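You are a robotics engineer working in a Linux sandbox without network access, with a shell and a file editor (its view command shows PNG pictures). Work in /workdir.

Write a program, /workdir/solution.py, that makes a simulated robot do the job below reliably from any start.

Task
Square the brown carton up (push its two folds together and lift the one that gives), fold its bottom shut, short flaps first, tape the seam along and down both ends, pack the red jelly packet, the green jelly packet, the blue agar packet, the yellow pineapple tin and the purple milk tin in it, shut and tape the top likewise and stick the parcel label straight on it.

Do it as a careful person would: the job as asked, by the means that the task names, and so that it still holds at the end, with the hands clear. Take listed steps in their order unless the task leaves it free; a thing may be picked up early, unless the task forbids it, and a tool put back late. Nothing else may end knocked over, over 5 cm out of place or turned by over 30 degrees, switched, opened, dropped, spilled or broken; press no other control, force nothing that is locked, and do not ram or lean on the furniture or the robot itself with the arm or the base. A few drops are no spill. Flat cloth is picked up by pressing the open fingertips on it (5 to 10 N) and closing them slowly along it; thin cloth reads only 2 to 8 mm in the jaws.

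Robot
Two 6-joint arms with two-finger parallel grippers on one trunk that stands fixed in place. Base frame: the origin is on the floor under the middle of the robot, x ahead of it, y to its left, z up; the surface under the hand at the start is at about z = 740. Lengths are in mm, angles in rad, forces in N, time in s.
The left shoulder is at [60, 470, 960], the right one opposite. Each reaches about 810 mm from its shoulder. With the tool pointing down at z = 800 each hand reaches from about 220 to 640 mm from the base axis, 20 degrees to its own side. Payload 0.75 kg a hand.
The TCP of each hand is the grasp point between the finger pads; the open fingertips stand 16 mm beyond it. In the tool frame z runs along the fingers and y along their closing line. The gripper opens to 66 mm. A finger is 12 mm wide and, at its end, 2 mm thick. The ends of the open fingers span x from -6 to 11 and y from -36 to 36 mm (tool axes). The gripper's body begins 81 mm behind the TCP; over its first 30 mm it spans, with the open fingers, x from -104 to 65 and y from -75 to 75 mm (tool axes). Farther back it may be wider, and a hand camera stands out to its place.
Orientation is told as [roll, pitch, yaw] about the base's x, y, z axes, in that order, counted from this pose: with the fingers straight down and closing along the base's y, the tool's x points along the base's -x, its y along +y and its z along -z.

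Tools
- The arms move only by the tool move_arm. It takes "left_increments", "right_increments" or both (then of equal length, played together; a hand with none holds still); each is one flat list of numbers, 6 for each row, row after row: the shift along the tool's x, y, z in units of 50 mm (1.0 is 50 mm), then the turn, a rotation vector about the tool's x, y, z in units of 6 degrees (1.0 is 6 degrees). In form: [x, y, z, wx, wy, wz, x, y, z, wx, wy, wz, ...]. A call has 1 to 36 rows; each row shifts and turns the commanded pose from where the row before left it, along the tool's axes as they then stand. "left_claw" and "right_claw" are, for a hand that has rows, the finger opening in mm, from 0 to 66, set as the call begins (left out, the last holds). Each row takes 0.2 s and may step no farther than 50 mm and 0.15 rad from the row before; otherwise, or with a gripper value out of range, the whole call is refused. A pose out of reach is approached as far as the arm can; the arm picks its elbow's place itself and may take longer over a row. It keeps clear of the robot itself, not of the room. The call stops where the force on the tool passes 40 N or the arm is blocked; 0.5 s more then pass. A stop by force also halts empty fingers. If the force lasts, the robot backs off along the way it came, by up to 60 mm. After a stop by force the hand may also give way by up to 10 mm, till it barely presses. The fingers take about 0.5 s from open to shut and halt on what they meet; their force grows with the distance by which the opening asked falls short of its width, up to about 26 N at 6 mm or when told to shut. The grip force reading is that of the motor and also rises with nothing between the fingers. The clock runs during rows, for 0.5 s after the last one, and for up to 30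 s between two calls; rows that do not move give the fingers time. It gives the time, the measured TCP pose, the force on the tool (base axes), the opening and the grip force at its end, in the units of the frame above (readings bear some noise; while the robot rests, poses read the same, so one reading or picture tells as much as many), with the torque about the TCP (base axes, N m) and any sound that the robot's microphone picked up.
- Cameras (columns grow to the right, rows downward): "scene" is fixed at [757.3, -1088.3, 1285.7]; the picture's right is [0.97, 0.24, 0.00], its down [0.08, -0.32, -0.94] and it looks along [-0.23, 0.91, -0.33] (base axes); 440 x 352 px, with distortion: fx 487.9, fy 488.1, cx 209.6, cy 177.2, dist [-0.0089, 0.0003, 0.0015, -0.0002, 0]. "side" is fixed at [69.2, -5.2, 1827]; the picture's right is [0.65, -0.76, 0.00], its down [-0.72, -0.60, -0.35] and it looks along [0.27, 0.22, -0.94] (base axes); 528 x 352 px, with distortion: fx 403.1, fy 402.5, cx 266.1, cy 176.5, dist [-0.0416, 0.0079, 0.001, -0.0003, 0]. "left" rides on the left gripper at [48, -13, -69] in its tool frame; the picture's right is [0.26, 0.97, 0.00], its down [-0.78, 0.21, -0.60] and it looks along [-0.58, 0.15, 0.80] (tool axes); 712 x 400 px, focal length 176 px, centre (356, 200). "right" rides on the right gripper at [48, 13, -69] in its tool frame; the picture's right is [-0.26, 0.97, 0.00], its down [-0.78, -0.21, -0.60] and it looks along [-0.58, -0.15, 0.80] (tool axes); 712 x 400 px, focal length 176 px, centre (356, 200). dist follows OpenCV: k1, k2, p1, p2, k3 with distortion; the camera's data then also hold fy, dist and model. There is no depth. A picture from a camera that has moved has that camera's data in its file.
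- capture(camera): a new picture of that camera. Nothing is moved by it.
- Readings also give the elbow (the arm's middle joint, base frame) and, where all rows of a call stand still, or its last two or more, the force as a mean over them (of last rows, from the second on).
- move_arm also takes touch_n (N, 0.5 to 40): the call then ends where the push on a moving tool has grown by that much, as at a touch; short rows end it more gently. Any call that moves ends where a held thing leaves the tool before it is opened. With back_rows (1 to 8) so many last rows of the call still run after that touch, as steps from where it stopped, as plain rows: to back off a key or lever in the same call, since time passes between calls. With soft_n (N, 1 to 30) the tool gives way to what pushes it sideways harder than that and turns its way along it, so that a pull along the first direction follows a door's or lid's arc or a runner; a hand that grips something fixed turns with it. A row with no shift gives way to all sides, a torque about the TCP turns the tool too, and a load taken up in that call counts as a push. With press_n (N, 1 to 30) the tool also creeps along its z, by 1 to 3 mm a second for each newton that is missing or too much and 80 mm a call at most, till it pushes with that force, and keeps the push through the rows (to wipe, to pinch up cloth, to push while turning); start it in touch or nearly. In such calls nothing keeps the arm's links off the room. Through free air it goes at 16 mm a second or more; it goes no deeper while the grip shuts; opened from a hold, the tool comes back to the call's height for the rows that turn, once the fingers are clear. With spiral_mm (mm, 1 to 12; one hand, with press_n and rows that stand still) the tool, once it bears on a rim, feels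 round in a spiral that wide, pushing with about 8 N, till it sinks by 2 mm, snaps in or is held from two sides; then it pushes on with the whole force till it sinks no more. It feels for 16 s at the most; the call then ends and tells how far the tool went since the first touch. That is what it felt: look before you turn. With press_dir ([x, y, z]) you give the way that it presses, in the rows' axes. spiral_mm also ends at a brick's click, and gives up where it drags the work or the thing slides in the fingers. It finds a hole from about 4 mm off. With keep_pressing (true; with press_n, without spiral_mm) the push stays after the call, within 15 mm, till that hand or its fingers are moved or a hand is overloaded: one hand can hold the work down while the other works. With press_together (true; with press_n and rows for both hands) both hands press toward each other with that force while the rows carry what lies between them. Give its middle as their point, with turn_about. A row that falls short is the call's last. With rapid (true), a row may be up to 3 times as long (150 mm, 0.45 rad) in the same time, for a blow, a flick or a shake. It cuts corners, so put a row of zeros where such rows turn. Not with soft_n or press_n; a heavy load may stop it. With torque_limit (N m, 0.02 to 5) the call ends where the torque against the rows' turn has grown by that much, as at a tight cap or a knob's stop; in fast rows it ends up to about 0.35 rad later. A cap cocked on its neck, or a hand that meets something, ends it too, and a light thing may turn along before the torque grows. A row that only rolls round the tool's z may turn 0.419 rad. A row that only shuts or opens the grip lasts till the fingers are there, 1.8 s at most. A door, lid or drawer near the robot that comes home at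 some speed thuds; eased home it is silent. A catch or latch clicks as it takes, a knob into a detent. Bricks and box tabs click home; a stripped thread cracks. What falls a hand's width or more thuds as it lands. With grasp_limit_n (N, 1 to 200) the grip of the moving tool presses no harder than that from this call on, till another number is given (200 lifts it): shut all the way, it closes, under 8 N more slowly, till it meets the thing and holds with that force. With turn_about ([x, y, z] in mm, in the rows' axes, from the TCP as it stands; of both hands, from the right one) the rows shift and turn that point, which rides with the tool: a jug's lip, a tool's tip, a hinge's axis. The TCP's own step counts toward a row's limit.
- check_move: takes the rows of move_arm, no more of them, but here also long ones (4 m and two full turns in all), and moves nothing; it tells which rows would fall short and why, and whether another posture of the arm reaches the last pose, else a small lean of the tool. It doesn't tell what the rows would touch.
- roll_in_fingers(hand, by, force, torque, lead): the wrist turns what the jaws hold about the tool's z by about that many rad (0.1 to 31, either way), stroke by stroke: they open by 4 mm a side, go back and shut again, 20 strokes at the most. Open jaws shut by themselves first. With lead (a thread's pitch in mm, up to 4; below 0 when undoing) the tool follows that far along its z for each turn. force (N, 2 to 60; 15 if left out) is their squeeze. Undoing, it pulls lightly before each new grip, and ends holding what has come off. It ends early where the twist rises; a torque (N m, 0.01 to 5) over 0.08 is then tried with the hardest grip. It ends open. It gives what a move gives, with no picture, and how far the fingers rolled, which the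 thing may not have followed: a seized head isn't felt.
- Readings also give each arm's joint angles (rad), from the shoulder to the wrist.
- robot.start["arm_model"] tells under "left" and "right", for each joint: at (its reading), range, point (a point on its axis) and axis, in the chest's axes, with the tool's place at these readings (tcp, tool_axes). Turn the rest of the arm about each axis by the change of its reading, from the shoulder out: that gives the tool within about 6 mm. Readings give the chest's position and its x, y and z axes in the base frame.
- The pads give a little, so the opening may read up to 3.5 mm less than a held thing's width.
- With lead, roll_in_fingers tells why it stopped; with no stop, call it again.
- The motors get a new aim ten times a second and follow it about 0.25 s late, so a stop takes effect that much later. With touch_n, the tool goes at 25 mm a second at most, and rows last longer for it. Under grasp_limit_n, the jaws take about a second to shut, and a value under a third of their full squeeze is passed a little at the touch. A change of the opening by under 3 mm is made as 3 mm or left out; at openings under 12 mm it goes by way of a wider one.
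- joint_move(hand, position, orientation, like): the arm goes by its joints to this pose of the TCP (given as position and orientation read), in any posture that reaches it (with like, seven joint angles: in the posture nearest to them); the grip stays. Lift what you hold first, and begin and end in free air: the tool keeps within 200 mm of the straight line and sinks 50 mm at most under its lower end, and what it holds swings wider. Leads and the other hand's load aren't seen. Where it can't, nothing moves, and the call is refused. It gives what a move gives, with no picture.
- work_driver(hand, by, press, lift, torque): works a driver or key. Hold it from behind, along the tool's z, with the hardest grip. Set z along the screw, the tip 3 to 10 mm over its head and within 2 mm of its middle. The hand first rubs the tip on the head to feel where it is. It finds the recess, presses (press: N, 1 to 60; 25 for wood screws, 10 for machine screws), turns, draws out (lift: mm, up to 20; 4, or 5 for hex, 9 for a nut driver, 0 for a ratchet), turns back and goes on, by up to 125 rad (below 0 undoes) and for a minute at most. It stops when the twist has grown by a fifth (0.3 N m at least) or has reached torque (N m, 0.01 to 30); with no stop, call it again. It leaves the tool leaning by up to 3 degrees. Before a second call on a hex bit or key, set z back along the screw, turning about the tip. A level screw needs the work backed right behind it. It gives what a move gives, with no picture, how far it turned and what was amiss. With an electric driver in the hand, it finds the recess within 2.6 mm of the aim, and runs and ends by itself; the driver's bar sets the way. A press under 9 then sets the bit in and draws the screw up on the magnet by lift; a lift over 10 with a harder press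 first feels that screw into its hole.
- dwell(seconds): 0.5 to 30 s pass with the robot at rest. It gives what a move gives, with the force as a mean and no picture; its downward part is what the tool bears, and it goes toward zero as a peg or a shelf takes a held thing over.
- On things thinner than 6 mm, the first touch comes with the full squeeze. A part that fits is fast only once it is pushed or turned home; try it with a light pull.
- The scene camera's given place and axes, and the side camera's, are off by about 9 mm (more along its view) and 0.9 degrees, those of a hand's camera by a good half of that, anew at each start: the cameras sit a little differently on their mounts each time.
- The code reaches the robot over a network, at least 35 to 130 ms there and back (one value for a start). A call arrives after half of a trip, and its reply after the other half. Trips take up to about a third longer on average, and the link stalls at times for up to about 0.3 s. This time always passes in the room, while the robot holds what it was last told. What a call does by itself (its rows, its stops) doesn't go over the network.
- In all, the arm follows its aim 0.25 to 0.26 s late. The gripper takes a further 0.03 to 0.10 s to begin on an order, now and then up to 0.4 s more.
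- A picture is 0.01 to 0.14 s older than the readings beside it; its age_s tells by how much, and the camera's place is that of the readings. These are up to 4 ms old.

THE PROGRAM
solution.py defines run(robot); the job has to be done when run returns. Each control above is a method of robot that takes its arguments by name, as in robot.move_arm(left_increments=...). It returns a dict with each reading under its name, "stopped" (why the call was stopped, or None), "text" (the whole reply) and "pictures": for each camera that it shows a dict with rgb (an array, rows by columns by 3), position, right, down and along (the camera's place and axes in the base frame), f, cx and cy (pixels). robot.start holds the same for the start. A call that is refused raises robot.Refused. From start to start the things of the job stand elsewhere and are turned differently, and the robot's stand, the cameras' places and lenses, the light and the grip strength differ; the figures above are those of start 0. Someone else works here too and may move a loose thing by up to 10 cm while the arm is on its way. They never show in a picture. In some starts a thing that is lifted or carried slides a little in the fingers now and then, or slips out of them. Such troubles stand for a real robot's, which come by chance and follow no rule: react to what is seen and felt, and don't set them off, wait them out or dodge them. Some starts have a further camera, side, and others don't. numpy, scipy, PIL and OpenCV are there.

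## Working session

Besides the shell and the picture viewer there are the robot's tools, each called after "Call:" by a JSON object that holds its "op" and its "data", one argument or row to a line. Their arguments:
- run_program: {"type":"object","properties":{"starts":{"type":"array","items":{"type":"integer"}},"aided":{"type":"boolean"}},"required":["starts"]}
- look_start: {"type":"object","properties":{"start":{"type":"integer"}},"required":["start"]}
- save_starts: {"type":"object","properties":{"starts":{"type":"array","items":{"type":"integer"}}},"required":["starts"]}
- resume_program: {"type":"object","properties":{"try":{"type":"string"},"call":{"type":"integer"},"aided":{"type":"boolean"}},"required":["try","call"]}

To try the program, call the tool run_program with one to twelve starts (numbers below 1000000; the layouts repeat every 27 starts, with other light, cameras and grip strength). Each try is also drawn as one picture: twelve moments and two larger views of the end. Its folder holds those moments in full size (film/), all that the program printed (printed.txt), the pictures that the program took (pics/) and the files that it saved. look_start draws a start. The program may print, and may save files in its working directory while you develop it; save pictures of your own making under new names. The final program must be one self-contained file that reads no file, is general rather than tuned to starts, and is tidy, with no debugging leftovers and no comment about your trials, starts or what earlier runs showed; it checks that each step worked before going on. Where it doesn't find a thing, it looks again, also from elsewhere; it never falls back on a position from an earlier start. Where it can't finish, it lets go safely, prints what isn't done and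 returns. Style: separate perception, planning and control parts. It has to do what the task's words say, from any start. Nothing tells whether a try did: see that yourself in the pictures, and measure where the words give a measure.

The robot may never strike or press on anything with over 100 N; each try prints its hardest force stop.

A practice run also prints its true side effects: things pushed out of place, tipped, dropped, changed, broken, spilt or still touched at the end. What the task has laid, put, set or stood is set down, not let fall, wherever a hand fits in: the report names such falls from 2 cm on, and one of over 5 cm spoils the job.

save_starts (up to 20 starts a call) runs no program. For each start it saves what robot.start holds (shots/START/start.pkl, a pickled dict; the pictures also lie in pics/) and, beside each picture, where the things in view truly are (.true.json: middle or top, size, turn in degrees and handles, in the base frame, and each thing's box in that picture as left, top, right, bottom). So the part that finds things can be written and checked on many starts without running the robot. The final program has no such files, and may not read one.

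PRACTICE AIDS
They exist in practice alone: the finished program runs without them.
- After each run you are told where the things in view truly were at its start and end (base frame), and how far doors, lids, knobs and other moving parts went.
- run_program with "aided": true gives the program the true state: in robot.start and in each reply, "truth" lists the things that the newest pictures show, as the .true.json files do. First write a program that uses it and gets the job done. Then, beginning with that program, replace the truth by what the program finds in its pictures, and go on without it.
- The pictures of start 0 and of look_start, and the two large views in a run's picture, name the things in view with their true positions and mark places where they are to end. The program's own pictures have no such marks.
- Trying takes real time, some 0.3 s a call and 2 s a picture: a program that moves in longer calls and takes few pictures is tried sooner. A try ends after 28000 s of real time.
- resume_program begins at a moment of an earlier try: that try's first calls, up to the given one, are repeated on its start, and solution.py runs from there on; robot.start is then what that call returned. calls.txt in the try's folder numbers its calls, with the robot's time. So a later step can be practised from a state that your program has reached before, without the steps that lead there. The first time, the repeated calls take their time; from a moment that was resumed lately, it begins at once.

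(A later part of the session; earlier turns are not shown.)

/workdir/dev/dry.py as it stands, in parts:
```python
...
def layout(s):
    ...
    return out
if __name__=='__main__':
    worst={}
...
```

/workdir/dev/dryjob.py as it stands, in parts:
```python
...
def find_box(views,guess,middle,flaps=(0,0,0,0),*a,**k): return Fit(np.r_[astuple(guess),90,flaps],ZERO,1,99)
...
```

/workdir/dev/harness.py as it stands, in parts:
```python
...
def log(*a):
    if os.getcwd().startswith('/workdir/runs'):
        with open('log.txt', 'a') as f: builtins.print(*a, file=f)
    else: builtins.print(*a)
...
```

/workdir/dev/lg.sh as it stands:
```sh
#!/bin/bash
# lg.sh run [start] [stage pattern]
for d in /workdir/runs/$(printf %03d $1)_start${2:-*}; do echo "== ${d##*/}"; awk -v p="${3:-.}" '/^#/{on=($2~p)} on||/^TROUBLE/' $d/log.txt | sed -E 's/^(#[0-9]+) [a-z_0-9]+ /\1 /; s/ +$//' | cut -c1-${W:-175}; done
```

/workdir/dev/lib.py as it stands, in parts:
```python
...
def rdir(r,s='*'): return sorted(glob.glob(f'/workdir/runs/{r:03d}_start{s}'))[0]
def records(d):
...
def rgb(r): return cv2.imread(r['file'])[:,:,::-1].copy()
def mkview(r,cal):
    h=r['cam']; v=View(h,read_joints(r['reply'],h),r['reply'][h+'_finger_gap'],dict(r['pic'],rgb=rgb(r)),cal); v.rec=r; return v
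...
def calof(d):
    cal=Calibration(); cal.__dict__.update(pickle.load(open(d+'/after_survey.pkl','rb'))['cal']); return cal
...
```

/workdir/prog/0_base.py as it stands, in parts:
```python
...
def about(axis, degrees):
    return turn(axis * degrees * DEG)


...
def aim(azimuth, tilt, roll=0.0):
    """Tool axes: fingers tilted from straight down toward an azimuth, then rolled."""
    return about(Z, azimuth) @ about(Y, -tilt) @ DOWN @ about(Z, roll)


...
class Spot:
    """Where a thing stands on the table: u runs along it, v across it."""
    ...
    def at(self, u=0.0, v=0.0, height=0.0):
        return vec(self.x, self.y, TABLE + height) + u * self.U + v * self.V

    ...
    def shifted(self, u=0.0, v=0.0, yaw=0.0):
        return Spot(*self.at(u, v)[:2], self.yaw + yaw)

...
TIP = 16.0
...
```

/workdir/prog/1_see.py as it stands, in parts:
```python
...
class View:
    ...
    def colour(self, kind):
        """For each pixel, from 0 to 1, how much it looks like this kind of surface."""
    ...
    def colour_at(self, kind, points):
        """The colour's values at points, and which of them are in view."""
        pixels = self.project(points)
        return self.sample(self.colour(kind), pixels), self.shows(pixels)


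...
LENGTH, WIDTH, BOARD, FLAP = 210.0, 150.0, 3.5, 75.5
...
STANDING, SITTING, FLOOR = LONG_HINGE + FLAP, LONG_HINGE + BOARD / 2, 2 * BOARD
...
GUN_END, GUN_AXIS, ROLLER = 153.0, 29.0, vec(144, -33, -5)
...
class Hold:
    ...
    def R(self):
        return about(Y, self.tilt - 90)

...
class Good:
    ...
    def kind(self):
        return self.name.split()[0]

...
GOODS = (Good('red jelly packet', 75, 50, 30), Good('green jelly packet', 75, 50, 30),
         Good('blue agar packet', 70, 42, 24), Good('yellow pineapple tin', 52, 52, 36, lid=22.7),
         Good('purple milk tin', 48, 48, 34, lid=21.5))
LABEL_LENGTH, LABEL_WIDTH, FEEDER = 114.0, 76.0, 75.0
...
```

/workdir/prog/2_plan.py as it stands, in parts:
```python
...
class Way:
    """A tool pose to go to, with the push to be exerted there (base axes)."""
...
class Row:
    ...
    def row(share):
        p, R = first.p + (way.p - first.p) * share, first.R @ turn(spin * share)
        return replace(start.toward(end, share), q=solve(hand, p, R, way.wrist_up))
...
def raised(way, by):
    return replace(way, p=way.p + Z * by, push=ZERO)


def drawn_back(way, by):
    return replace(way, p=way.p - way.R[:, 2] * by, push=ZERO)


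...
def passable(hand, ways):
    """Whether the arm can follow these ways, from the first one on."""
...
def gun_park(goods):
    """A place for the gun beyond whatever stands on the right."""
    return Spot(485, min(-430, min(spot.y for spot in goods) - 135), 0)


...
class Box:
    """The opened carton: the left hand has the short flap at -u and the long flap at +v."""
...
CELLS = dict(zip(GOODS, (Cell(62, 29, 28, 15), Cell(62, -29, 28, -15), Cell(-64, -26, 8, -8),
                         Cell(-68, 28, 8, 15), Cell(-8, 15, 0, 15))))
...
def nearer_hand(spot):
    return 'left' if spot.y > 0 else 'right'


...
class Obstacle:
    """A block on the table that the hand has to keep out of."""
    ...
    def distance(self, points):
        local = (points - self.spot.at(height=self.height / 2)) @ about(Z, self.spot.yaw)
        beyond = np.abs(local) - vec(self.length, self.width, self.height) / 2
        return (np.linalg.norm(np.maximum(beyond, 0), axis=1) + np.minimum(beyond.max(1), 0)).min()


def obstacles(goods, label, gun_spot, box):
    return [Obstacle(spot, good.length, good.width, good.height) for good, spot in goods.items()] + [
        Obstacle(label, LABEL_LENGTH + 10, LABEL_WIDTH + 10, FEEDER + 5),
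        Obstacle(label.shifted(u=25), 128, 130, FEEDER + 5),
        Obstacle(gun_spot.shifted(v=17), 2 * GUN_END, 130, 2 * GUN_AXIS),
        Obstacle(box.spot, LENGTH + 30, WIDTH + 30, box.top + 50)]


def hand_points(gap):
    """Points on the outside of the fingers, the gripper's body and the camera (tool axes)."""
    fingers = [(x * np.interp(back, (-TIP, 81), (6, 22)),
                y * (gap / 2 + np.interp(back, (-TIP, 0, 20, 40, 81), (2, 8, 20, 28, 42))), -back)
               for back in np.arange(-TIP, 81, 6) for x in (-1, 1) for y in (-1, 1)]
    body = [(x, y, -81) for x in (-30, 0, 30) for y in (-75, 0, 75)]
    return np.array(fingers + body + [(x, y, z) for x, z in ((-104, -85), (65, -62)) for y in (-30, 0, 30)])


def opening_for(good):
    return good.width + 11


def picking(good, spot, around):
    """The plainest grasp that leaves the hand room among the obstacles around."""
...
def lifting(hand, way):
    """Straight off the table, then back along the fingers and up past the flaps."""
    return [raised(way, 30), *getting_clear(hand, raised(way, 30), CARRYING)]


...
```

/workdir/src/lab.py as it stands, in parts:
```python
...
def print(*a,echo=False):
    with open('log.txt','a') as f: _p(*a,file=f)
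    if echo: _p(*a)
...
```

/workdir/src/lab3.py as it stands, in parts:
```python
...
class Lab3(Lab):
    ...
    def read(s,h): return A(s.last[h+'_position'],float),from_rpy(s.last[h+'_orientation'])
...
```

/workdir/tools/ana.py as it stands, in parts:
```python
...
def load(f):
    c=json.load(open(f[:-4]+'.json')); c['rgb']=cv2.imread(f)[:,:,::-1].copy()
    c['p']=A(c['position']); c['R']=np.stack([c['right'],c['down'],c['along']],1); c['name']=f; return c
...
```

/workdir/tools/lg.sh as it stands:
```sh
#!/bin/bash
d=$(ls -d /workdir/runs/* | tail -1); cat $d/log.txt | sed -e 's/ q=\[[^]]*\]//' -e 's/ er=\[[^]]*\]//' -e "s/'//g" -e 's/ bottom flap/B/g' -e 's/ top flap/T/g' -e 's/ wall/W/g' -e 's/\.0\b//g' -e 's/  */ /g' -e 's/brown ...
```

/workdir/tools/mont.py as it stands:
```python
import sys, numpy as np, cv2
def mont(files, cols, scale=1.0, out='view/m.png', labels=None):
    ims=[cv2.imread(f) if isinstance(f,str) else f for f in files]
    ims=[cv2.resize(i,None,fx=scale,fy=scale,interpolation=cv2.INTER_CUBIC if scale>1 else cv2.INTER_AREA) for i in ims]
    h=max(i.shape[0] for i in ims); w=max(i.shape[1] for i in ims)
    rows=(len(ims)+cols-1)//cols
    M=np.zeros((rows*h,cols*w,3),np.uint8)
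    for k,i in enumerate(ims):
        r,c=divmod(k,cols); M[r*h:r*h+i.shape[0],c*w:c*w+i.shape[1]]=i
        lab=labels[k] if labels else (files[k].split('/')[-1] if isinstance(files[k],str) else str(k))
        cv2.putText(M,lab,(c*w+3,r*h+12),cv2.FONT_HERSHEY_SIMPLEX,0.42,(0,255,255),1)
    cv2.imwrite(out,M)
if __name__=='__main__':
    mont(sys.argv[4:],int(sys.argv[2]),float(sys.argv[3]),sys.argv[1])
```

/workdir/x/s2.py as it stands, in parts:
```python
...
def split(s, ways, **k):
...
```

Call:
{"op": "resume_program", "data": {
  "try": "097_start141",
  "call": 109,
  "aided": false
}}

```text
start 141: the program ran to its end; ended at 422 s after 67 calls; force stops 0; side effects: pc carton back bottom is still touched; pc carton front bottom is still touched; pc gun is still touched; picture: runs/100_start141/film.png
truly, at the start (base frame, mm): brown carton middle [436.0, 23.0, 742.0], turned -77.0 degrees; red jelly packet middle [348.0, 277.0, 755.0], turned -92.0 degrees; brown carton inside top [397.0, 14.0, 818.0], turned -77.0 degrees; green jelly packet middle [415.0, 260.0, 755.0], turned -90.0 degrees; blue agar packet middle [434.0, 402.0, 752.0], turned -75.0 degrees; yellow pineapple tin middle [314.0, 392.0, 758.0], turned -85.0 degrees; purple milk tin middle [379.0, -428.0, 757.0], turned -95.0 degrees; parcel label middle [555.0, 304.0, 815.0], turned -66.0 degrees; brown carton left bottom flap middle [351.0, 34.0, 748.0], turned to 0.0 degrees (shut 90.0, open 0.0); brown carton front bottom flap middle [354.0, 4.0, 742.0], turned to 0.0 degrees (shut 90.0, open 0.0); label feeder middle [579.0, 314.0, 777.0], turned -66.0 degrees; brown carton back bottom flap middle [387.0, -142.0, 751.0], turned to 0.0 degrees (shut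 90.0, open 0.0); brown carton left wall middle [429.0, 52.0, 748.0], turned to 2.0 degrees (shut 90.0, open 0.0); brown carton right bottom flap middle [398.0, -171.0, 744.0], turned to -0.0 degrees (shut 90.0, open 0.0); brown carton back wall middle [469.0, -124.0, 751.0], turned to 178.0 degrees (shut 90.0, open 0.0); brown carton left top flap middle [507.0, 70.0, 748.0], turned to 0.0 degrees (shut 90.0, open 0.0)
truly, at the end (base frame, mm): brown carton middle [348.0, -54.0, 861.0], turned -46.0 degrees; red jelly packet middle [348.0, 277.0, 755.0], turned -92.0 degrees; brown carton inside top [403.0, -1.0, 901.0], turned -46.0 degrees; green jelly packet middle [415.0, 260.0, 755.0], turned -90.0 degrees; blue agar packet middle [434.0, 402.0, 752.0], turned -75.0 degrees; yellow pineapple tin middle [314.0, 392.0, 758.0], turned -85.0 degrees; purple milk tin middle [379.0, -428.0, 757.0], turned -95.0 degrees; parcel label middle [555.0, 304.0, 815.0], turned -66.0 degrees; brown carton back bottom flap middle [436.0, 21.0, 907.0], turned to 90.6 degrees (shut 90.0, open 0.0); brown carton right bottom flap middle [455.0, -52.0, 895.0], turned to 102.1 degrees (shut 90.0, open 0.0); brown carton front bottom flap middle [376.0, -27.0, 907.0], turned to 90.5 degrees (shut 90.0, open 0.0); brown carton back wall middle [463.0, 48.0, 861.0], turned to 92.6 degrees (shut 90.0, open 0.0); brown carton left bottom flap middle [357.0, 46.0, 898.0], turned to 98.2 degrees (shut 90.0, open 0.0); brown carton right wall middle [480.0, -80.0, 861.0], turned to 87.4 degrees (shut 90.0, open 0.0); brown carton left wall middle [332.0, 74.0, 861.0], turned to 87.4 degrees (shut 90.0, open 0.0); red tape gun middle [266.0, 137.0, 944.0], turned 76.0 degrees
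truly, parts that move: brown carton left bottom flap turns from 90 (shut) to 0 (open) degrees: 0 at the start, 0 to 98.2 on the way, 98.2 at the end; brown carton front bottom flap turns from 90 (shut) to 0 (open) degrees: 0 at the start, 0 to 90.6 on the way, 90.5 at the end; brown carton back bottom flap turns from 90 (shut) to 0 (open) degrees: 0 at the start, 0 to 90.7 on the way, 90.6 at the end; brown carton left wall turns from 90 (shut) to 0 (open) degrees: 2 at the start, 2 to 87.4 on the way, 87.4 at the end; brown carton right bottom flap turns from 90 (shut) to 0 (open) degrees: -0 at the start, -0 to 102.1 on the way, 102.1 at the end; brown carton back wall turns from 90 (shut) to 0 (open) degrees: 178 at the start, 92.6 to 178 on the way, 92.6 at the end; brown carton left top flap turns from 90 (shut) to 0 (open) degrees: 0 at the start, 0 to 0 on the way, 0 at the end; brown carton right wall turns from 90 (shut) to 0 (open) degrees: 87.4 at the start, 87.4 to 87.4 on the way, 87.4 at the end
TROUBLE tape1 Trouble('end')
```

```bash
cd /workdir && tail -14 runs/100_start141/log.txt | cut -c1-200
```

```text
#123 tape1 l [422 -13 1004] e[-2 -1 -3] F[-10 10 -4] g66/0  
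#124 tape1 l [431 -7 923] e[-1 0 1] F[-7 5 19] g66/0  
0 [-85 -55] [-96  17]rip [-98  15]rip [-65  15]rip [-137  -54]snap
1 [-83 -53] [-98  20]rip, rip [-98  20] [-67  19] [-137  -55]snap
2 [-85 -54] [-106   22]rip [-116   -5] [-94 -22] [-139  -56]rip, snap
3 [-85 -55] [-114   20] [-116   -6] [-93 -22]rip [-138  -56]snap
4 [-86 -53] [-114   18] [-114   -8] [-91 -24] [-139  -57]
5 [-87 -53] [-112   18] [-111   -6] [-89 -23] [-138  -56]
6 [-90 -53] [-107   18] [-107   -8] [-89 -23] [-140  -56]
7 [-89 -56] [-102   17] [-103   -8] [-89 -23] [-140  -55]
8 [-84 -55] [-101   17] [-100   -9] [-91 -23] [-139  -56]
9 [-85 -53] [-99  18] [-100  -12] [-92 -23] [-138  -56]
TROUBLE tape1 Trouble('end')
      T  y0 t sh ? b:?,?,?,? t:?,?,?,?
```

```bash
cd /workdir && W=160 dev/lg.sh 97 143 fill | sed -n '9,60p'; W=160 dev/lg.sh 97 161 fill | grep -A14 "fit yellow"
```

```text
   fit card [411  22 -50  93 -40 -40 -38 -37] m0.98 n294 s0.4
#181 l [335 281 841] e[0 2 -3] F[2 0 4] g66/0
   fit red [326 238 -96] m0.85 n97 s0.5
#183 r [420 -378 1062] e[0 0 -3] F[8 2 2] g65/0
#184 l [329 265 814] e[0 1 -4] F[2 0 4] g61/0
#185 l [325 240 765] e[-1 2 -4] F[-4 3 4] g61/0
#186 l [326 239 765] e[1 1 -4] F[-4 1 3] g50/8
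#187 l [327 262 951] e[-1 0 -4] F[1 -2 -6] g50/8
#188 l [469 -8 833] e[-1 2 -2] F[1 -2 0] g50/9
#189 l [470 -9 783] e[0 0 -2] F[0 -1 4] g50/8
#190 l [471 -8 780] e[0 2 -5] F[0 0 3] g56/0
#191 l [471 -7 927] e[1 2 -3] F[0 0 -5] g56/0
#192 l [375 141 1004] e[2 2 -3] F[8 -6 1] g66/0
   fit card [411  21 -50  93 -39 -41 -38 -37] m0.97 n134 s0.6
#194 l [409 310 840] e[-1 2 -4] F[2 0 4] g66/0
   fit green [408 266 -89] m0.88 n94 s0.6
#196 r [418 -379 1063] e[-2 0 -2] F[2 1 0] g65/0
#197 l [394 243 817] e[2 3 -2] F[0 -1 7] g63/0
#198 l [407 268 769] e[-1 2 -4] F[1 -2 4] g63/0
#199 l [407 269 768] e[-1 3 -5] F[1 -2 3] g56/7
   LETGO Mishap('the fingers missed')
#200 l [408 270 768] e[0 3 -5] F[1 -1 5] g65/0 | r [418 -379 1064] e[-2 -1 -2] F[2 1 -1] g65/0
#201 r [407 -383 1110] e[1 -1 -4] F[2 0 -4] g65/0
#203 l [394 244 994] e[0 2 -6] F[-1 0 -5] g66/0
#205 l [373 137 1007] e[0 -1 0] F[6 -6 1] g66/0
   fit card [418  -9 -65  79 -44 -12 -37 -53] m0.65 n92 s0.7
   CHECK shows_in_box False
#207 l [406 305 842] e[-2 -1 -2] F[2 0 2] g66/0
   fit green [411 268 -89] m0.83 n91 s0.6
#209 r [420 -379 1066] e[0 -1 1] F[0 0 3] g65/0
#210 l [395 242 818] e[0 0 -1] F[1 -1 2] g60/0
#211 l [411 268 771] e[-1 1 -2] F[2 -2 3] g60/0
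#212 l [410 269 771] e[-1 2 -2] F[2 -4 5] g55/9
   LETGO Mishap('the fingers missed')
#213 l [410 271 770] e[-1 3 -3] F[0 0 1] g66/0 | r [420 -379 1064] e[0 -1 -2] F[-2 0 2] g65/0
#214 r [407 -383 1111] e[1 -1 -2] F[2 0 -3] g65/0
#216 l [396 243 1000] e[-1 0 0] F[0 1 -5] g66/0
#218 l [380 107 1007] e[-1 -1 0] F[7 -7 0] g66/0
   fit card [426 -26 -65  93 -41 -40 -37 -45] m0.93 n141 s0.6
   CHECK shows_in_box False
#220 l [410 308 842] e[-1 0 -2] F[2 -1 3] g66/0
   fit green [415 268 -89] m0.82 n89 s0.6
#222 r [419 -379 1065] e[0 -1 0] F[0 -1 3] g65/0
#223 l [398 243 819] e[-1 1 0] F[2 -2 4] g60/0
#224 l [414 268 773] e[-1 0 0] F[1 -2 3] g60/0
#225 l [414 268 772] e[-1 0 -1] F[-2 2 5] g54/9
   LETGO Mishap('the fingers missed')
#226 l [414 269 771] e[-1 1 -2] F[-1 1 2] g66/0 | r [419 -379 1063] e[-1 -1 -2] F[-1 0 1] g65/0
#227 r [407 -382 1111] e[1 0 -3] F[1 2 -4] g65/0
#229 l [399 244 999] e[-1 0 -1] F[1 0 -5] g66/0
#231 l [388 90 1007] e[0 -1 0] F[7 -6 1] g66/0
   fit card [425 -26 -65  92 -39 -40 -37 -44] m0.96 n128 s0.6
   fit yellow [327 401   0] m1.00 n36 s10.0
#234 r [417 -377 1062] e[-2 1 -4] F[0 0 0] g66/0
#235 l [324 406 829] e[-1 -2 -1] F[0 0 3] g63/0
#236 l [324 398 775] e[-3 -3 0] F[1 1 3] g63/0
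#237 l [323 397 774] e[-4 -4 -1] F[1 0 1] g0/4
   LETGO Mishap('the fingers missed')
#238 l [323 397 774] e[-4 -4 -1] F[1 0 1] g66/0 | r [417 -377 1062] e[-2 1 -3] F[1 0 0] g66/0
#239 r [407 -382 1111] e[1 0 -3] F[0 1 -5] g66/0
#241 l [326 407 1000] e[0 -1 0] F[1 0 -4] g66/0
#243 l [361 133 1007] e[-2 -1 0] F[-5 4 -1] g66/0
   fit card [401  17 -49  92 -39 -40 -36 -36] m0.98 n147 s0.6
#245 r [380 -445 857] e[-2 -1 -1] F[2 1 3] g66/0
   fit purple [ 375 -445    0] m1.00 n36 s10.0
#247 l [420 378 1068] e[0 0 3] F[1 -1 -3] g66/0
#248 r [374 -445 826] e[-1 -1 -2] F[2 -1 4] g58/0
```

```bash
cd /workdir && cat > /tmp/t1.py <<'E'
exec(open('/workdir/dev/lib.py').read())
ims=[]
for s in (135,136,137,138,141,145,146,147,148,156,161):
  d=rdir(97,s); cal=calof(d); out=[]
  for r in records(d):
    if r['tag']!='fill': continue
    v=mkview(r,cal)
    if v.p[2]<1000: continue
    T=r['seen']; b=T.get('brown carton')
    if not b: continue
    spot=Spot(*b['centre'][:2],b['yaw']).shifted(v=-76.5)
    f=find_box([v],spot,SITTING,(-40,)*4)
    if not f: continue
    spot=f.spot; row=[]
    for g in GOODS:
        cells = np.array([spot.at(u, w, FLOOR + g.height) for u in range(-100, 101, 4) for w in range(-70, 71, 4)])
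        val,sh=v.colour_at(g.kind,cells); inside=g.name in T and spot.distance(Spot(*T[g.name]['centre'][:2],0))<120
        row.append('%s%d'%('+' if inside else '-',(val[sh]>0.5).sum()))
    out.append(r['cam'][0]+':'+','.join(row))
    if s==161 and len(out) in (5,6): ims.append(np.hstack([v.rgb[:230,150:560,::-1].astype(np.uint8),cv2.cvtColor((v.colour('yellow')[:230,150:560]*255).astype(np.uint8),cv2.COLOR_GRAY2BGR)]))
    if s==137 and len(out) in (6,): ims.append(np.hstack([v.rgb[:230,150:560,::-1].astype(np.uint8),cv2.cvtColor((v.colour('yellow')[:230,150:560]*255).astype(np.uint8),cv2.COLOR_GRAY2BGR)]))
  print(s,*out)
cv2.imwrite('view/m.png',np.vstack(ims))
E
python3 /tmp/t1.py
```

```text
135 l:-0,-0,-0,-4,-0 r:-0,-0,-0,-2,-0 l:+163,-0,-0,-0,-1 l:+162,+152,-0,-17,-0 l:+146,+153,+84,-19,-0 l:+138,+155,+76,-32,-0 l:+159,+154,+78,+116,-0 r:+158,+157,+111,+167,+131
136 l:-0,-0,-0,-12,-0 r:-0,-0,-0,-1,-0 l:+154,-0,-0,-0,-2 l:+155,+161,-0,-44,-0 l:+161,+161,+82,-27,-1 l:+164,+163,+84,+143,-2 r:+181,+89,+122,+164,+128
137 l:-0,-0,-0,-0,-0 r:-0,-0,-0,-0,-0 l:+171,-0,-0,-1,-0 l:+144,+145,-0,-33,-1 l:+153,+135,+78,-39,-2 l:+163,+140,+77,+121,-3 r:+174,+80,+103,+154,+125
138 l:-0,-0,-0,-11,-0 r:-0,-0,-0,-10,-0 l:+156,-0,-0,-0,-0 l:+162,+155,-0,-43,-1 l:+155,+152,+81,-33,-4 l:+148,+148,+82,+135,-1 r:+176,+145,+110,+156,+137
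141 l:-0,-0,-0,-5,-0 r:-0,-0,-0,-4,-0 l:+149,-0,-0,-5,-1 l:+151,+75,-0,-33,-0 l:+148,+73,+63,-31,-0 l:+150,+73,+61,+123,-0 r:+157,+76,+126,+181,-0 r:+157,+80,+125,+151,+68
145 l:-0,-0,-0,-4,-0 r:-0,-0,-0,-0,-0 l:+158,-0,-0,-0,-0 l:+145,+168,-0,-8,-0 l:+157,+158,+81,-10,-0 l:+161,+167,+80,+105,-0 r:+173,+140,+100,+148,+133
146 l:-0,-0,-0,-14,-0 r:-0,-0,-0,-2,-0 l:+166,-0,-0,-2,-1 l:+165,+153,-0,-25,-1 l:+157,+160,+90,-34,-0 l:+145,+143,+84,+132,-3 r:+156,+44,+129,+162,+142
147 l:-0,-0,-0,-0,-0 r:-0,-0,-0,-0,-0 l:-0,-0,-0,-0,-0 l:+151,-0,-0,-0,-3 l:+41,+125,-0,-11,-0 l:+90,+128,+132,-7,-0 l:+89,+126,+128,+114,-0 r:+143,+136,+76,+153,+49
148 l:-0,-0,-0,-2,-0 r:-0,-0,-0,-0,-0 l:+181,-0,-0,-1,-0 l:+167,+157,-0,-30,-0 l:+158,+160,+75,-37,-0 l:+171,+164,+73,+131,-0 r:+203,+93,+111,+157,+137
156 l:-0,-0,-0,-1,-0 r:-0,-0,-0,-0,-0 l:+142,-0,-0,-0,-6 l:+133,-0,-0,-0,-5 l:+148,+170,-0,-72,-3 l:+159,+164,+104,-69,-0 l:+147,+173,+93,+168,-2 r:+177,+79,+121,+152,+148
161 l:-0,-0,-0,-3,-0 r:-0,-0,-0,-0,-0 l:+153,-0,-0,-0,-2 l:+166,+162,-0,-38,-5 l:+159,+157,+88,-41,-2 l:+146,+162,+98,-41,-7 r:+161,+128,+130,-1,+135
```

View /workdir/view/m.png

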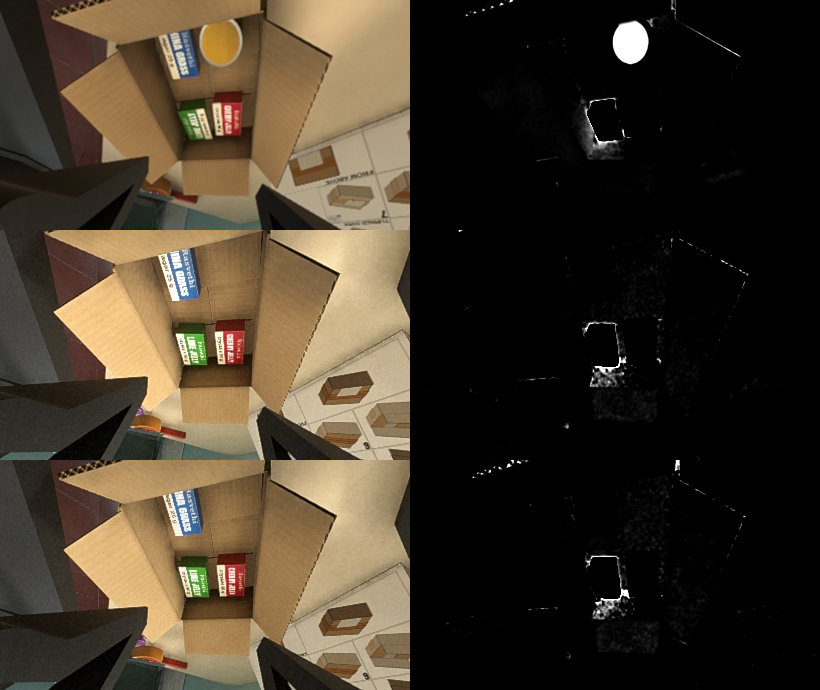

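```bash
cd /workdir && cp -r prog /tmp/prog_097 && python3 - <<'E'
import re
p='prog/2_plan.py'; s=open(p).read()
old=s[s.index("def obstacles(goods"):s.index("def opening_for")]
new='''def obstacles(goods, label, gun_spot, box):
    return [Obstacle(spot, good.length, good.width, good.height) for good, spot in goods.items()] + [
        Obstacle(label, LABEL_LENGTH + 10, LABEL_WIDTH + 10, FEEDER + 5),
        Obstacle(label.shifted(u=25), 128, 130, FEEDER + 5),
        Obstacle(gun_spot.shifted(v=17), 2 * GUN_END, 130, 2 * GUN_AXIS),
        Obstacle(box.spot, LENGTH + 120, WIDTH + 10, box.top + 65),
        Obstacle(box.spot, LENGTH + 10, WIDTH + 120, box.top + 65)]


def hand_points(gap):
    """Points on the outside of the fingers, the gripper's body and the camera (tool axes)."""
    fingers = [(x * np.interp(back, (-TIP, 81), (6, 22)),
                y * (gap / 2 + np.interp(back, (-TIP, 0, 20, 40, 81), (2, 8, 20, 28, 42))), -back)
               for back in np.arange(-TIP, 81, 6) for x in (-1, 1) for y in (-1, 1)]
    body = [(x, y, z) for x in (-30, 0, 30) for y in (-75, -40, 0, 40, 75) for z in (-81, -115, -150)]
    ends = [(x, y, z - back) for x, z in ((-104, -85), (65, -62)) for y in (-30, 0, 30) for back in (0, 35, 70)]
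    return np.array(fingers + body + ends)


'''
s=s.replace(old,new); open(p,'w').write(s)
E
cat > /tmp/t3.py <<'E'
exec(open('/workdir/dev/dry.py').read().split("if __name__")[0])
box=Box(Spot(408,12,-49),SITTING)
for s in range(27):
    L=layout(s); goods=dict(L['goods']); gunp=gun_park(goods.values()); out=[]
    for g in GOODS:
        spot=goods.pop(g); around=obstacles(goods,L['label'],gunp,box); pts=hand_points(opening_for(g)); hand=nearer_hand(spot)
        def room(w): return min(min(o.distance(pts@x.R.T+x.p) for o in around) for x in (w,drawn_back(w,28),drawn_back(w,55),raised(w,30)))
        res=[]
        if g.lid:
            w=picking(g,spot,around); res=['%d'%room(w)]
        else:
          for tilt in (CELLS[g].tilt,CELLS[g].tilt-14):
            for half in (0,180):
                ws={lean:Way(spot.at(height=g.height-1+12*abs(R[2,1])),R) for lean in (0,10,-10,20,-20) for R in [about(spot.U,lean)@aim(spot.yaw+half,tilt)]}
                ws={k:room(w) for k,w in ws.items() if passable(hand,[drawn_back(w,85),w,*lifting(hand,w)])}
                k=max(ws,key=lambda k:min(ws[k],5),default=None); res.append('x' if k is None else '%d/%d'%(ws[k],k))
          if ws and int(res[0].split('/')[0].replace('x','-9'))>=5: res=res[:1]
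        out.append(g.kind[0]+':'+' '.join(res))
    print(s,' | '.join(out))
E
python3 /tmp/t3.py
```

```text
0 r:18/0 | g:6/10 | b:25/0 | y:115 | p:5
1 r:17/0 | g:0/20 2/10 3/20 7/20 | b:6/-10 | y:94 | p:5
2 r:14/0 | g:0/20 9/0 3/20 8/0 | b:7/20 | y:70 | p:5
3 r:15/0 | g:29/0 | b:28/0 | y:134 | p:5
4 r:0/20 -64/-10 -21/20 -52/10 | g:1/20 -43/20 -14/20 -26/0 | b:35/0 | y:63 | p:5
5 r:6/10 | g:16/0 | b:25/0 | y:117 | p:6
6 r:4/10 -18/-20 5/20 1/0 | g:15/10 | b:41/0 | y:116 | p:5
7 r:7/10 | g:0/-20 -49/-10 -21/-20 -32/-10 | b:14/0 | y:58 | p:5
8 r:13/10 | g:4/20 -20/-20 4/20 -6/20 | b:30/0 | y:79 | p:5
9 r:10/0 | g:4/20 -22/-10 6/20 -2/20 | b:8/10 | y:86 | p:5
10 r:-3/10 -51/-20 -16/20 -35/10 | g:-6/-10 -61/10 -14/-20 -47/10 | b:8/20 | y:53 | p:5
11 r:11/0 | g:2/10 20/0 6/0 11/0 | b:14/10 | y:94 | p:5
12 r:8/10 | g:13/20 | b:18/0 | y:113 | p:5
13 r:12/0 | g:14/20 | b:20/0 | y:100 | p:6
14 r:17/0 | g:21/0 | b:7/-10 | y:107 | p:5
15 r:17/0 | g:7/10 | b:12/0 | y:68 | p:5
16 r:15/0 | g:5/0 | b:8/10 | y:102 | p:9
17 r:17/0 | g:6/0 | b:9/0 | y:72 | p:10
18 r:11/0 | g:13/10 | b:20/0 | y:94 | p:9
19 r:14/0 | g:-2/20 -3/-10 2/20 5/10 | b:16/0 | y:91 | p:5
20 r:10/10 | g:15/10 | b:13/0 | y:114 | p:5
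21 r:10/0 | g:7/20 | b:8/20 | y:71 | p:5
22 r:-8/20 -46/20 -10/20 -33/20 | g:2/-20 -43/-10 -17/-20 -26/-10 | b:40/0 | y:61 | p:5
23 r:17/0 | g:17/0 | b:24/0 | y:104 | p:5
24 r:21/0 | g:11/0 | b:7/-10 | y:109 | p:5
25 r:8/0 | g:2/10 -46/20 -18/10 -26/10 | b:9/-10 | y:50 | p:5
26 r:7/0 | g:11/0 | b:18/0 | y:124 | p:5
```

```bash
cd /workdir && cat > /tmp/t3.py <<'E'
exec(open('/workdir/dev/dry.py').read().split("if __name__")[0])
box=Box(Spot(408,12,-49),SITTING)
for s in (1,4,7,8,9,10,19,22,25):
    L=layout(s); goods=dict(L['goods']); gunp=gun_park(goods.values()); out=[]
    print(s,[(g.kind[0],*np.round(astuple(p)).astype(int).tolist()) for g,p in goods.items()][:4],np.round(astuple(L['label'])))
    for g in GOODS[:2]:
        spot=goods.pop(g); around=obstacles(goods,L['label'],gunp,box); names=[k.kind for k in goods]+['label','feeder','gun','boxU','boxV']; pts=hand_points(opening_for(g)); hand=nearer_hand(spot)
        def room(w): return min((min(o.distance(pts@x.R.T+x.p) for x in (w,drawn_back(w,28),drawn_back(w,55),raised(w,30))),n) for o,n in zip(around,names))
        res=[]
        for tilt in (28,38):
          for du in (0,-12):
                ws={lean:Way(spot.at(du,height=g.height-1+12*abs(R[2,1])),R) for lean in (0,10,-10,20,-20) for R in [about(spot.U,lean)@aim(spot.yaw,tilt)]}
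                ws={k:room(w) for k,w in ws.items() if passable(hand,[drawn_back(w,85),w,*lifting(hand,w)])}
                res.append('t%d u%d: '%(tilt,du)+' '.join('%d:%d%s'%(k,v[0],v[1][:4]) for k,v in sorted(ws.items(),key=lambda kv:-kv[1][0])[:2]))
        print('   ',g.kind[0],' | '.join(res))
E
python3 /tmp/t3.py; python3 - <<'E'
import json,glob
for f in glob.glob('/workdir/shots/10/pics/*.true.json')[:1]:
    d=json.load(open(f)); d=d if isinstance(d,list) else d.get('things',d)
    for t in d:
        if 'label' in t['name']: print(t)
E
```

```text
1 [('r', 325, 339, -96), ('g', 415, 306, -100), ('b', 400, 415, -94), ('y', 330, 453, 0)] [529. 343.  -7.]
    r t28 u0: -10:18yell 0:17yell | t28 u-12: -10:18yell 0:17yell | t38 u0: -20:5yell -10:3yell | t38 u-12: -20:5yell -10:3yell
    g t28 u0: 20:0labe 10:-7labe | t28 u-12: 20:0labe 10:-7labe | t38 u0: 20:-3labe 10:-9labe | t38 u-12: 20:-3labe 10:-10labe
4 [('r', 306, 181, -79), ('g', 397, 225, -103), ('b', 428, 332, -68), ('y', 312, 337, 0)] [577. 294. -20.]
    r t28 u0: 20:0boxU 10:-4boxU | t28 u-12: 20:1boxU 10:-1boxU | t38 u0: 0:0boxU -20:-3boxU | t38 u-12: 0:0boxU -20:-3boxU
    g t28 u0: 20:1boxU 10:-3boxU | t28 u-12: 20:10boxU 10:6boxU | t38 u0: 10:14boxU 20:14yell | t38 u-12: 10:15blue 0:13blue
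7 [('r', 299, 198, -99), ('g', 414, 221, -92), ('b', 407, 323, -88), ('y', 320, 332, 0)] [583. 287. -15.]
    r t28 u0: 10:7boxU 0:-6boxU | t28 u-12: 10:15boxU 0:-1boxU | t38 u0: 10:11boxU 0:4boxU | t38 u-12: 10:8yell 0:8yell
    g t28 u0: -20:0boxV 20:-4boxU | t28 u-12: 20:3boxU -20:2labe | t38 u0: 0:8boxV -10:7boxV | t38 u-12: -10:15labe 0:13blue
8 [('r', 329, 239, -96), ('g', 412, 267, -89), ('b', 386, 404, -104), ('y', 304, 352, 0)] [529. 260.  19.]
    r t28 u0: 10:13yell -10:6boxU | t28 u-12: 10:13yell 0:8boxU | t38 u0: -10:4gree 0:1yell | t38 u-12: -10:3gree 0:1yell
    g t28 u0: 20:4labe 10:0labe | t28 u-12: 20:4labe 10:0labe | t38 u0: 10:-2labe 0:-7labe | t38 u-12: 10:1labe 0:-1labe
9 [('r', 331, 286, -94), ('g', 411, 271, -94), ('b', 436, 370, -93), ('y', 321, 373, 0)] [526. 297. -11.]
    r t28 u0: 10:13yell 0:10gree | t28 u-12: 10:13yell 0:10gree | t38 u0: -10:3yell -20:1gree | t38 u-12: -20:5yell -10:3yell
    g t28 u0: 20:4labe 10:-2labe | t28 u-12: 20:6labe 10:-2labe | t38 u0: 10:-4labe 0:-13labe | t38 u-12: 10:-3labe 0:-11labe
10 [('r', 349, 211, -87), ('g', 462, 190, -93), ('b', 470, 316, -99), ('y', 366, 337, 0)] [574. 285. -22.]
    r t28 u0: 10:-3boxU -20:-5boxV | t28 u-12: -20:0boxU 10:-1boxU | t38 u0: -20:7boxU 10:5boxU | t38 u-12: 10:3yell 0:1yell
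    g t28 u0: -10:-6feed 0:-6boxV | t28 u-12: 10:-6boxV 0:-6feed | t38 u0: 10:0feed 20:-2boxV | t38 u-12: 20:1feed 10:-5feed
19 [('r', 333, 326, -85), ('g', 413, 301, -93), ('b', 392, 436, -84), ('y', 299, 446, 0)] [514. 364.  11.]
    r t28 u0: 10:17yell 0:14gree | t28 u-12: 0:17yell 10:13yell | t38 u0: -20:7gree -10:6yell | t38 u-12: -20:5yell -10:3yell
    g t28 u0: 20:-2labe 10:-8labe | t28 u-12: 20:-3labe 10:-11labe | t38 u0: 10:-13labe 0:-21labe | t38 u-12: 10:-14labe 0:-21labe
22 [('r', 324, 194, -108), ('g', 403, 228, -87), ('b', 424, 354, -99), ('y', 310, 335, 0)] [568. 245.  13.]
    r t28 u0: 20:-8boxU 10:-8boxU | t28 u-12: 10:-2boxU 0:-6boxU | t38 u0: -10:-8boxU 0:-8boxU | t38 u-12: 0:-2boxU 10:-2boxU
    g t28 u0: -20:2labe -10:2boxV | t28 u-12: -10:11boxV 0:6boxV | t38 u0: 0:13blue -10:10blue | t38 u-12: 10:16blue 0:13blue
25 [('r', 308, 233, -90), ('g', 408, 226, -99), ('b', 388, 338, -81), ('y', 314, 324, 0)] [558. 215.  -7.]
    r t28 u0: 10:18yell 0:8boxU | t28 u-12: 10:18yell 0:17yell | t38 u0: 10:3yell 0:1yell | t38 u-12: 10:3yell 0:1yell
    g t28 u0: 10:2boxU -10:-1boxV | t28 u-12: 10:9boxU -10:7boxV | t38 u0: 10:10blue 0:9boxV | t38 u-12: 0:13blue 10:10blue
{'name': 'parcel label', 'centre': [574.0, 285.0, 815.0], 'size': [76.0, 114.0, 0.0], 'yaw': -112.0, 'tilt': 0, 'foot_top_z': [814.0, 816.0], 'box': [151, 167, 175, 202]}
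{'name': 'label feeder', 'centre': [598.0, 275.0, 777.0], 'size': [120.0, 118.0, 75.0], 'yaw': -112.0, 'tilt': 0, 'foot_top_z': [740.0, 815.0], 'box': [143, 153, 184, 201]}
```

```bash
cd /workdir && python3 - <<'E'
import re,glob,collections,numpy as np
D=collections.defaultdict(list)
for f in glob.glob('runs/09[67]_*/log.txt'):
    tag=''; k=0
    for l in open(f):
        if l.startswith('#'):
            t=l.split()[1]
            if t!=tag: k=0
            tag=t
        m=re.match(r'\s+fit (.*?) \[.*m([\d.]+) n(\d+)',l)
        if m: 
            key=(tag,m[1],min(k,3) if tag not in('fill','square') else 0); D[key].append(float(m[2])); k+=1
for k,v in D.items(): print(k,len(v),np.round(np.percentile(v,[0,10,50]),2))
E
```

```text
('park_gun', 'gun', 0) 18 [0.75 0.92 0.96]
('park_gun', 'gun', 1) 18 [0.64 0.64 0.66]
('park_gun', 'gun', 2) 17 [0.75 0.93 0.97]
('square', 'card', 0) 56 [0.84 0.91 0.99]
('stand_up', 'card', 0) 12 [0.81 0.85 0.9 ]
('fold_bottom', 'card', 0) 18 [0.78 0.8  0.88]
('fold_bottom', 'card', 1) 18 [0.7  0.85 0.92]
('tape1', 'gun', 0) 18 [0.6  0.78 0.94]
('tape1', 'gun', 1) 13 [0.81 0.85 0.88]
('tape1', 'card', 2) 12 [0.95 0.96 0.97]
('tape1', 'taped card', 3) 17 [0.74 0.77 0.91]
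('tape1', 'gun', 3) 5 [0.6  0.71 0.9 ]
('turn_box', 'taped card', 0) 12 [0.86 0.86 0.9 ]
('turn_box', 'card', 1) 18 [0.77 0.87 0.92]
('fill', 'card', 0) 84 [0.65 0.91 0.96]
('fill', 'red', 0) 21 [0.67 0.74 0.84]
('fill', 'green', 0) 26 [0.64 0.82 0.87]
('fill', 'blue', 0) 17 [0.69 0.78 0.83]
('fill', 'yellow', 0) 22 [1. 1. 1.]
('fill', 'purple', 0) 20 [1. 1. 1.]
('fold_top', 'card', 0) 16 [0.89 0.92 0.93]
('fold_top', 'card', 1) 13 [0.9  0.95 0.98]
('tape2', 'gun', 0) 13 [0.61 0.62 0.93]
('tape2', 'gun', 1) 11 [0.75 0.77 0.9 ]
('tape2', 'card', 2) 7 [0.98 0.99 0.99]
('fold_bottom', 'card', 2) 6 [0.82 0.88 0.94]
('tape1', 'card', 1) 5 [0.93 0.94 0.96]
('tape1', 'taped card', 2) 5 [0.68 0.75 0.88]
('turn_box', 'card', 0) 6 [0.85 0.85 0.94]
('tape2', 'card', 1) 2 [0.97 0.97 0.97]
('tape2', 'taped card', 2) 2 [0.79 0.8  0.86]
('return_gun', 'gun', 0) 11 [0.6  0.64 0.91]
('return_gun', 'gun', 1) 11 [0.94 0.96 0.98]
('stick_label', 'label', 0) 2 [0.87 0.88 0.91]
('tape2', 'taped card', 3) 13 [0.88 0.89 0.96]
('return_gun', 'gun', 2) 5 [0.96 0.96 1.  ]
('stick_label', 'taped card', 0) 9 [0.83 0.84 0.88]
('stick_label', 'label', 1) 9 [0.62 0.64 0.95]
('stick_label', 'label', 2) 9 [0.95 0.97 1.  ]
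('park_gun', 'gun', 3) 7 [0.66 0.66 0.97]
('tape2', 'gun', 3) 4 [0.83 0.84 0.91]
('stick_label', 'label', 3) 6 [0.63 0.78 0.96]
('tape2', 'gun', 2) 4 [0.87 0.88 0.9 ]
('tape2', 'card', 3) 4 [0.98 0.98 1.  ]
('return_gun', 'gun', 3) 2 [0.94 0.94 0.94]
('tape1', 'gun', 2) 1 [0.92 0.92 0.92]
('tape1', 'card', 3) 1 [0.97 0.97 0.97]
```

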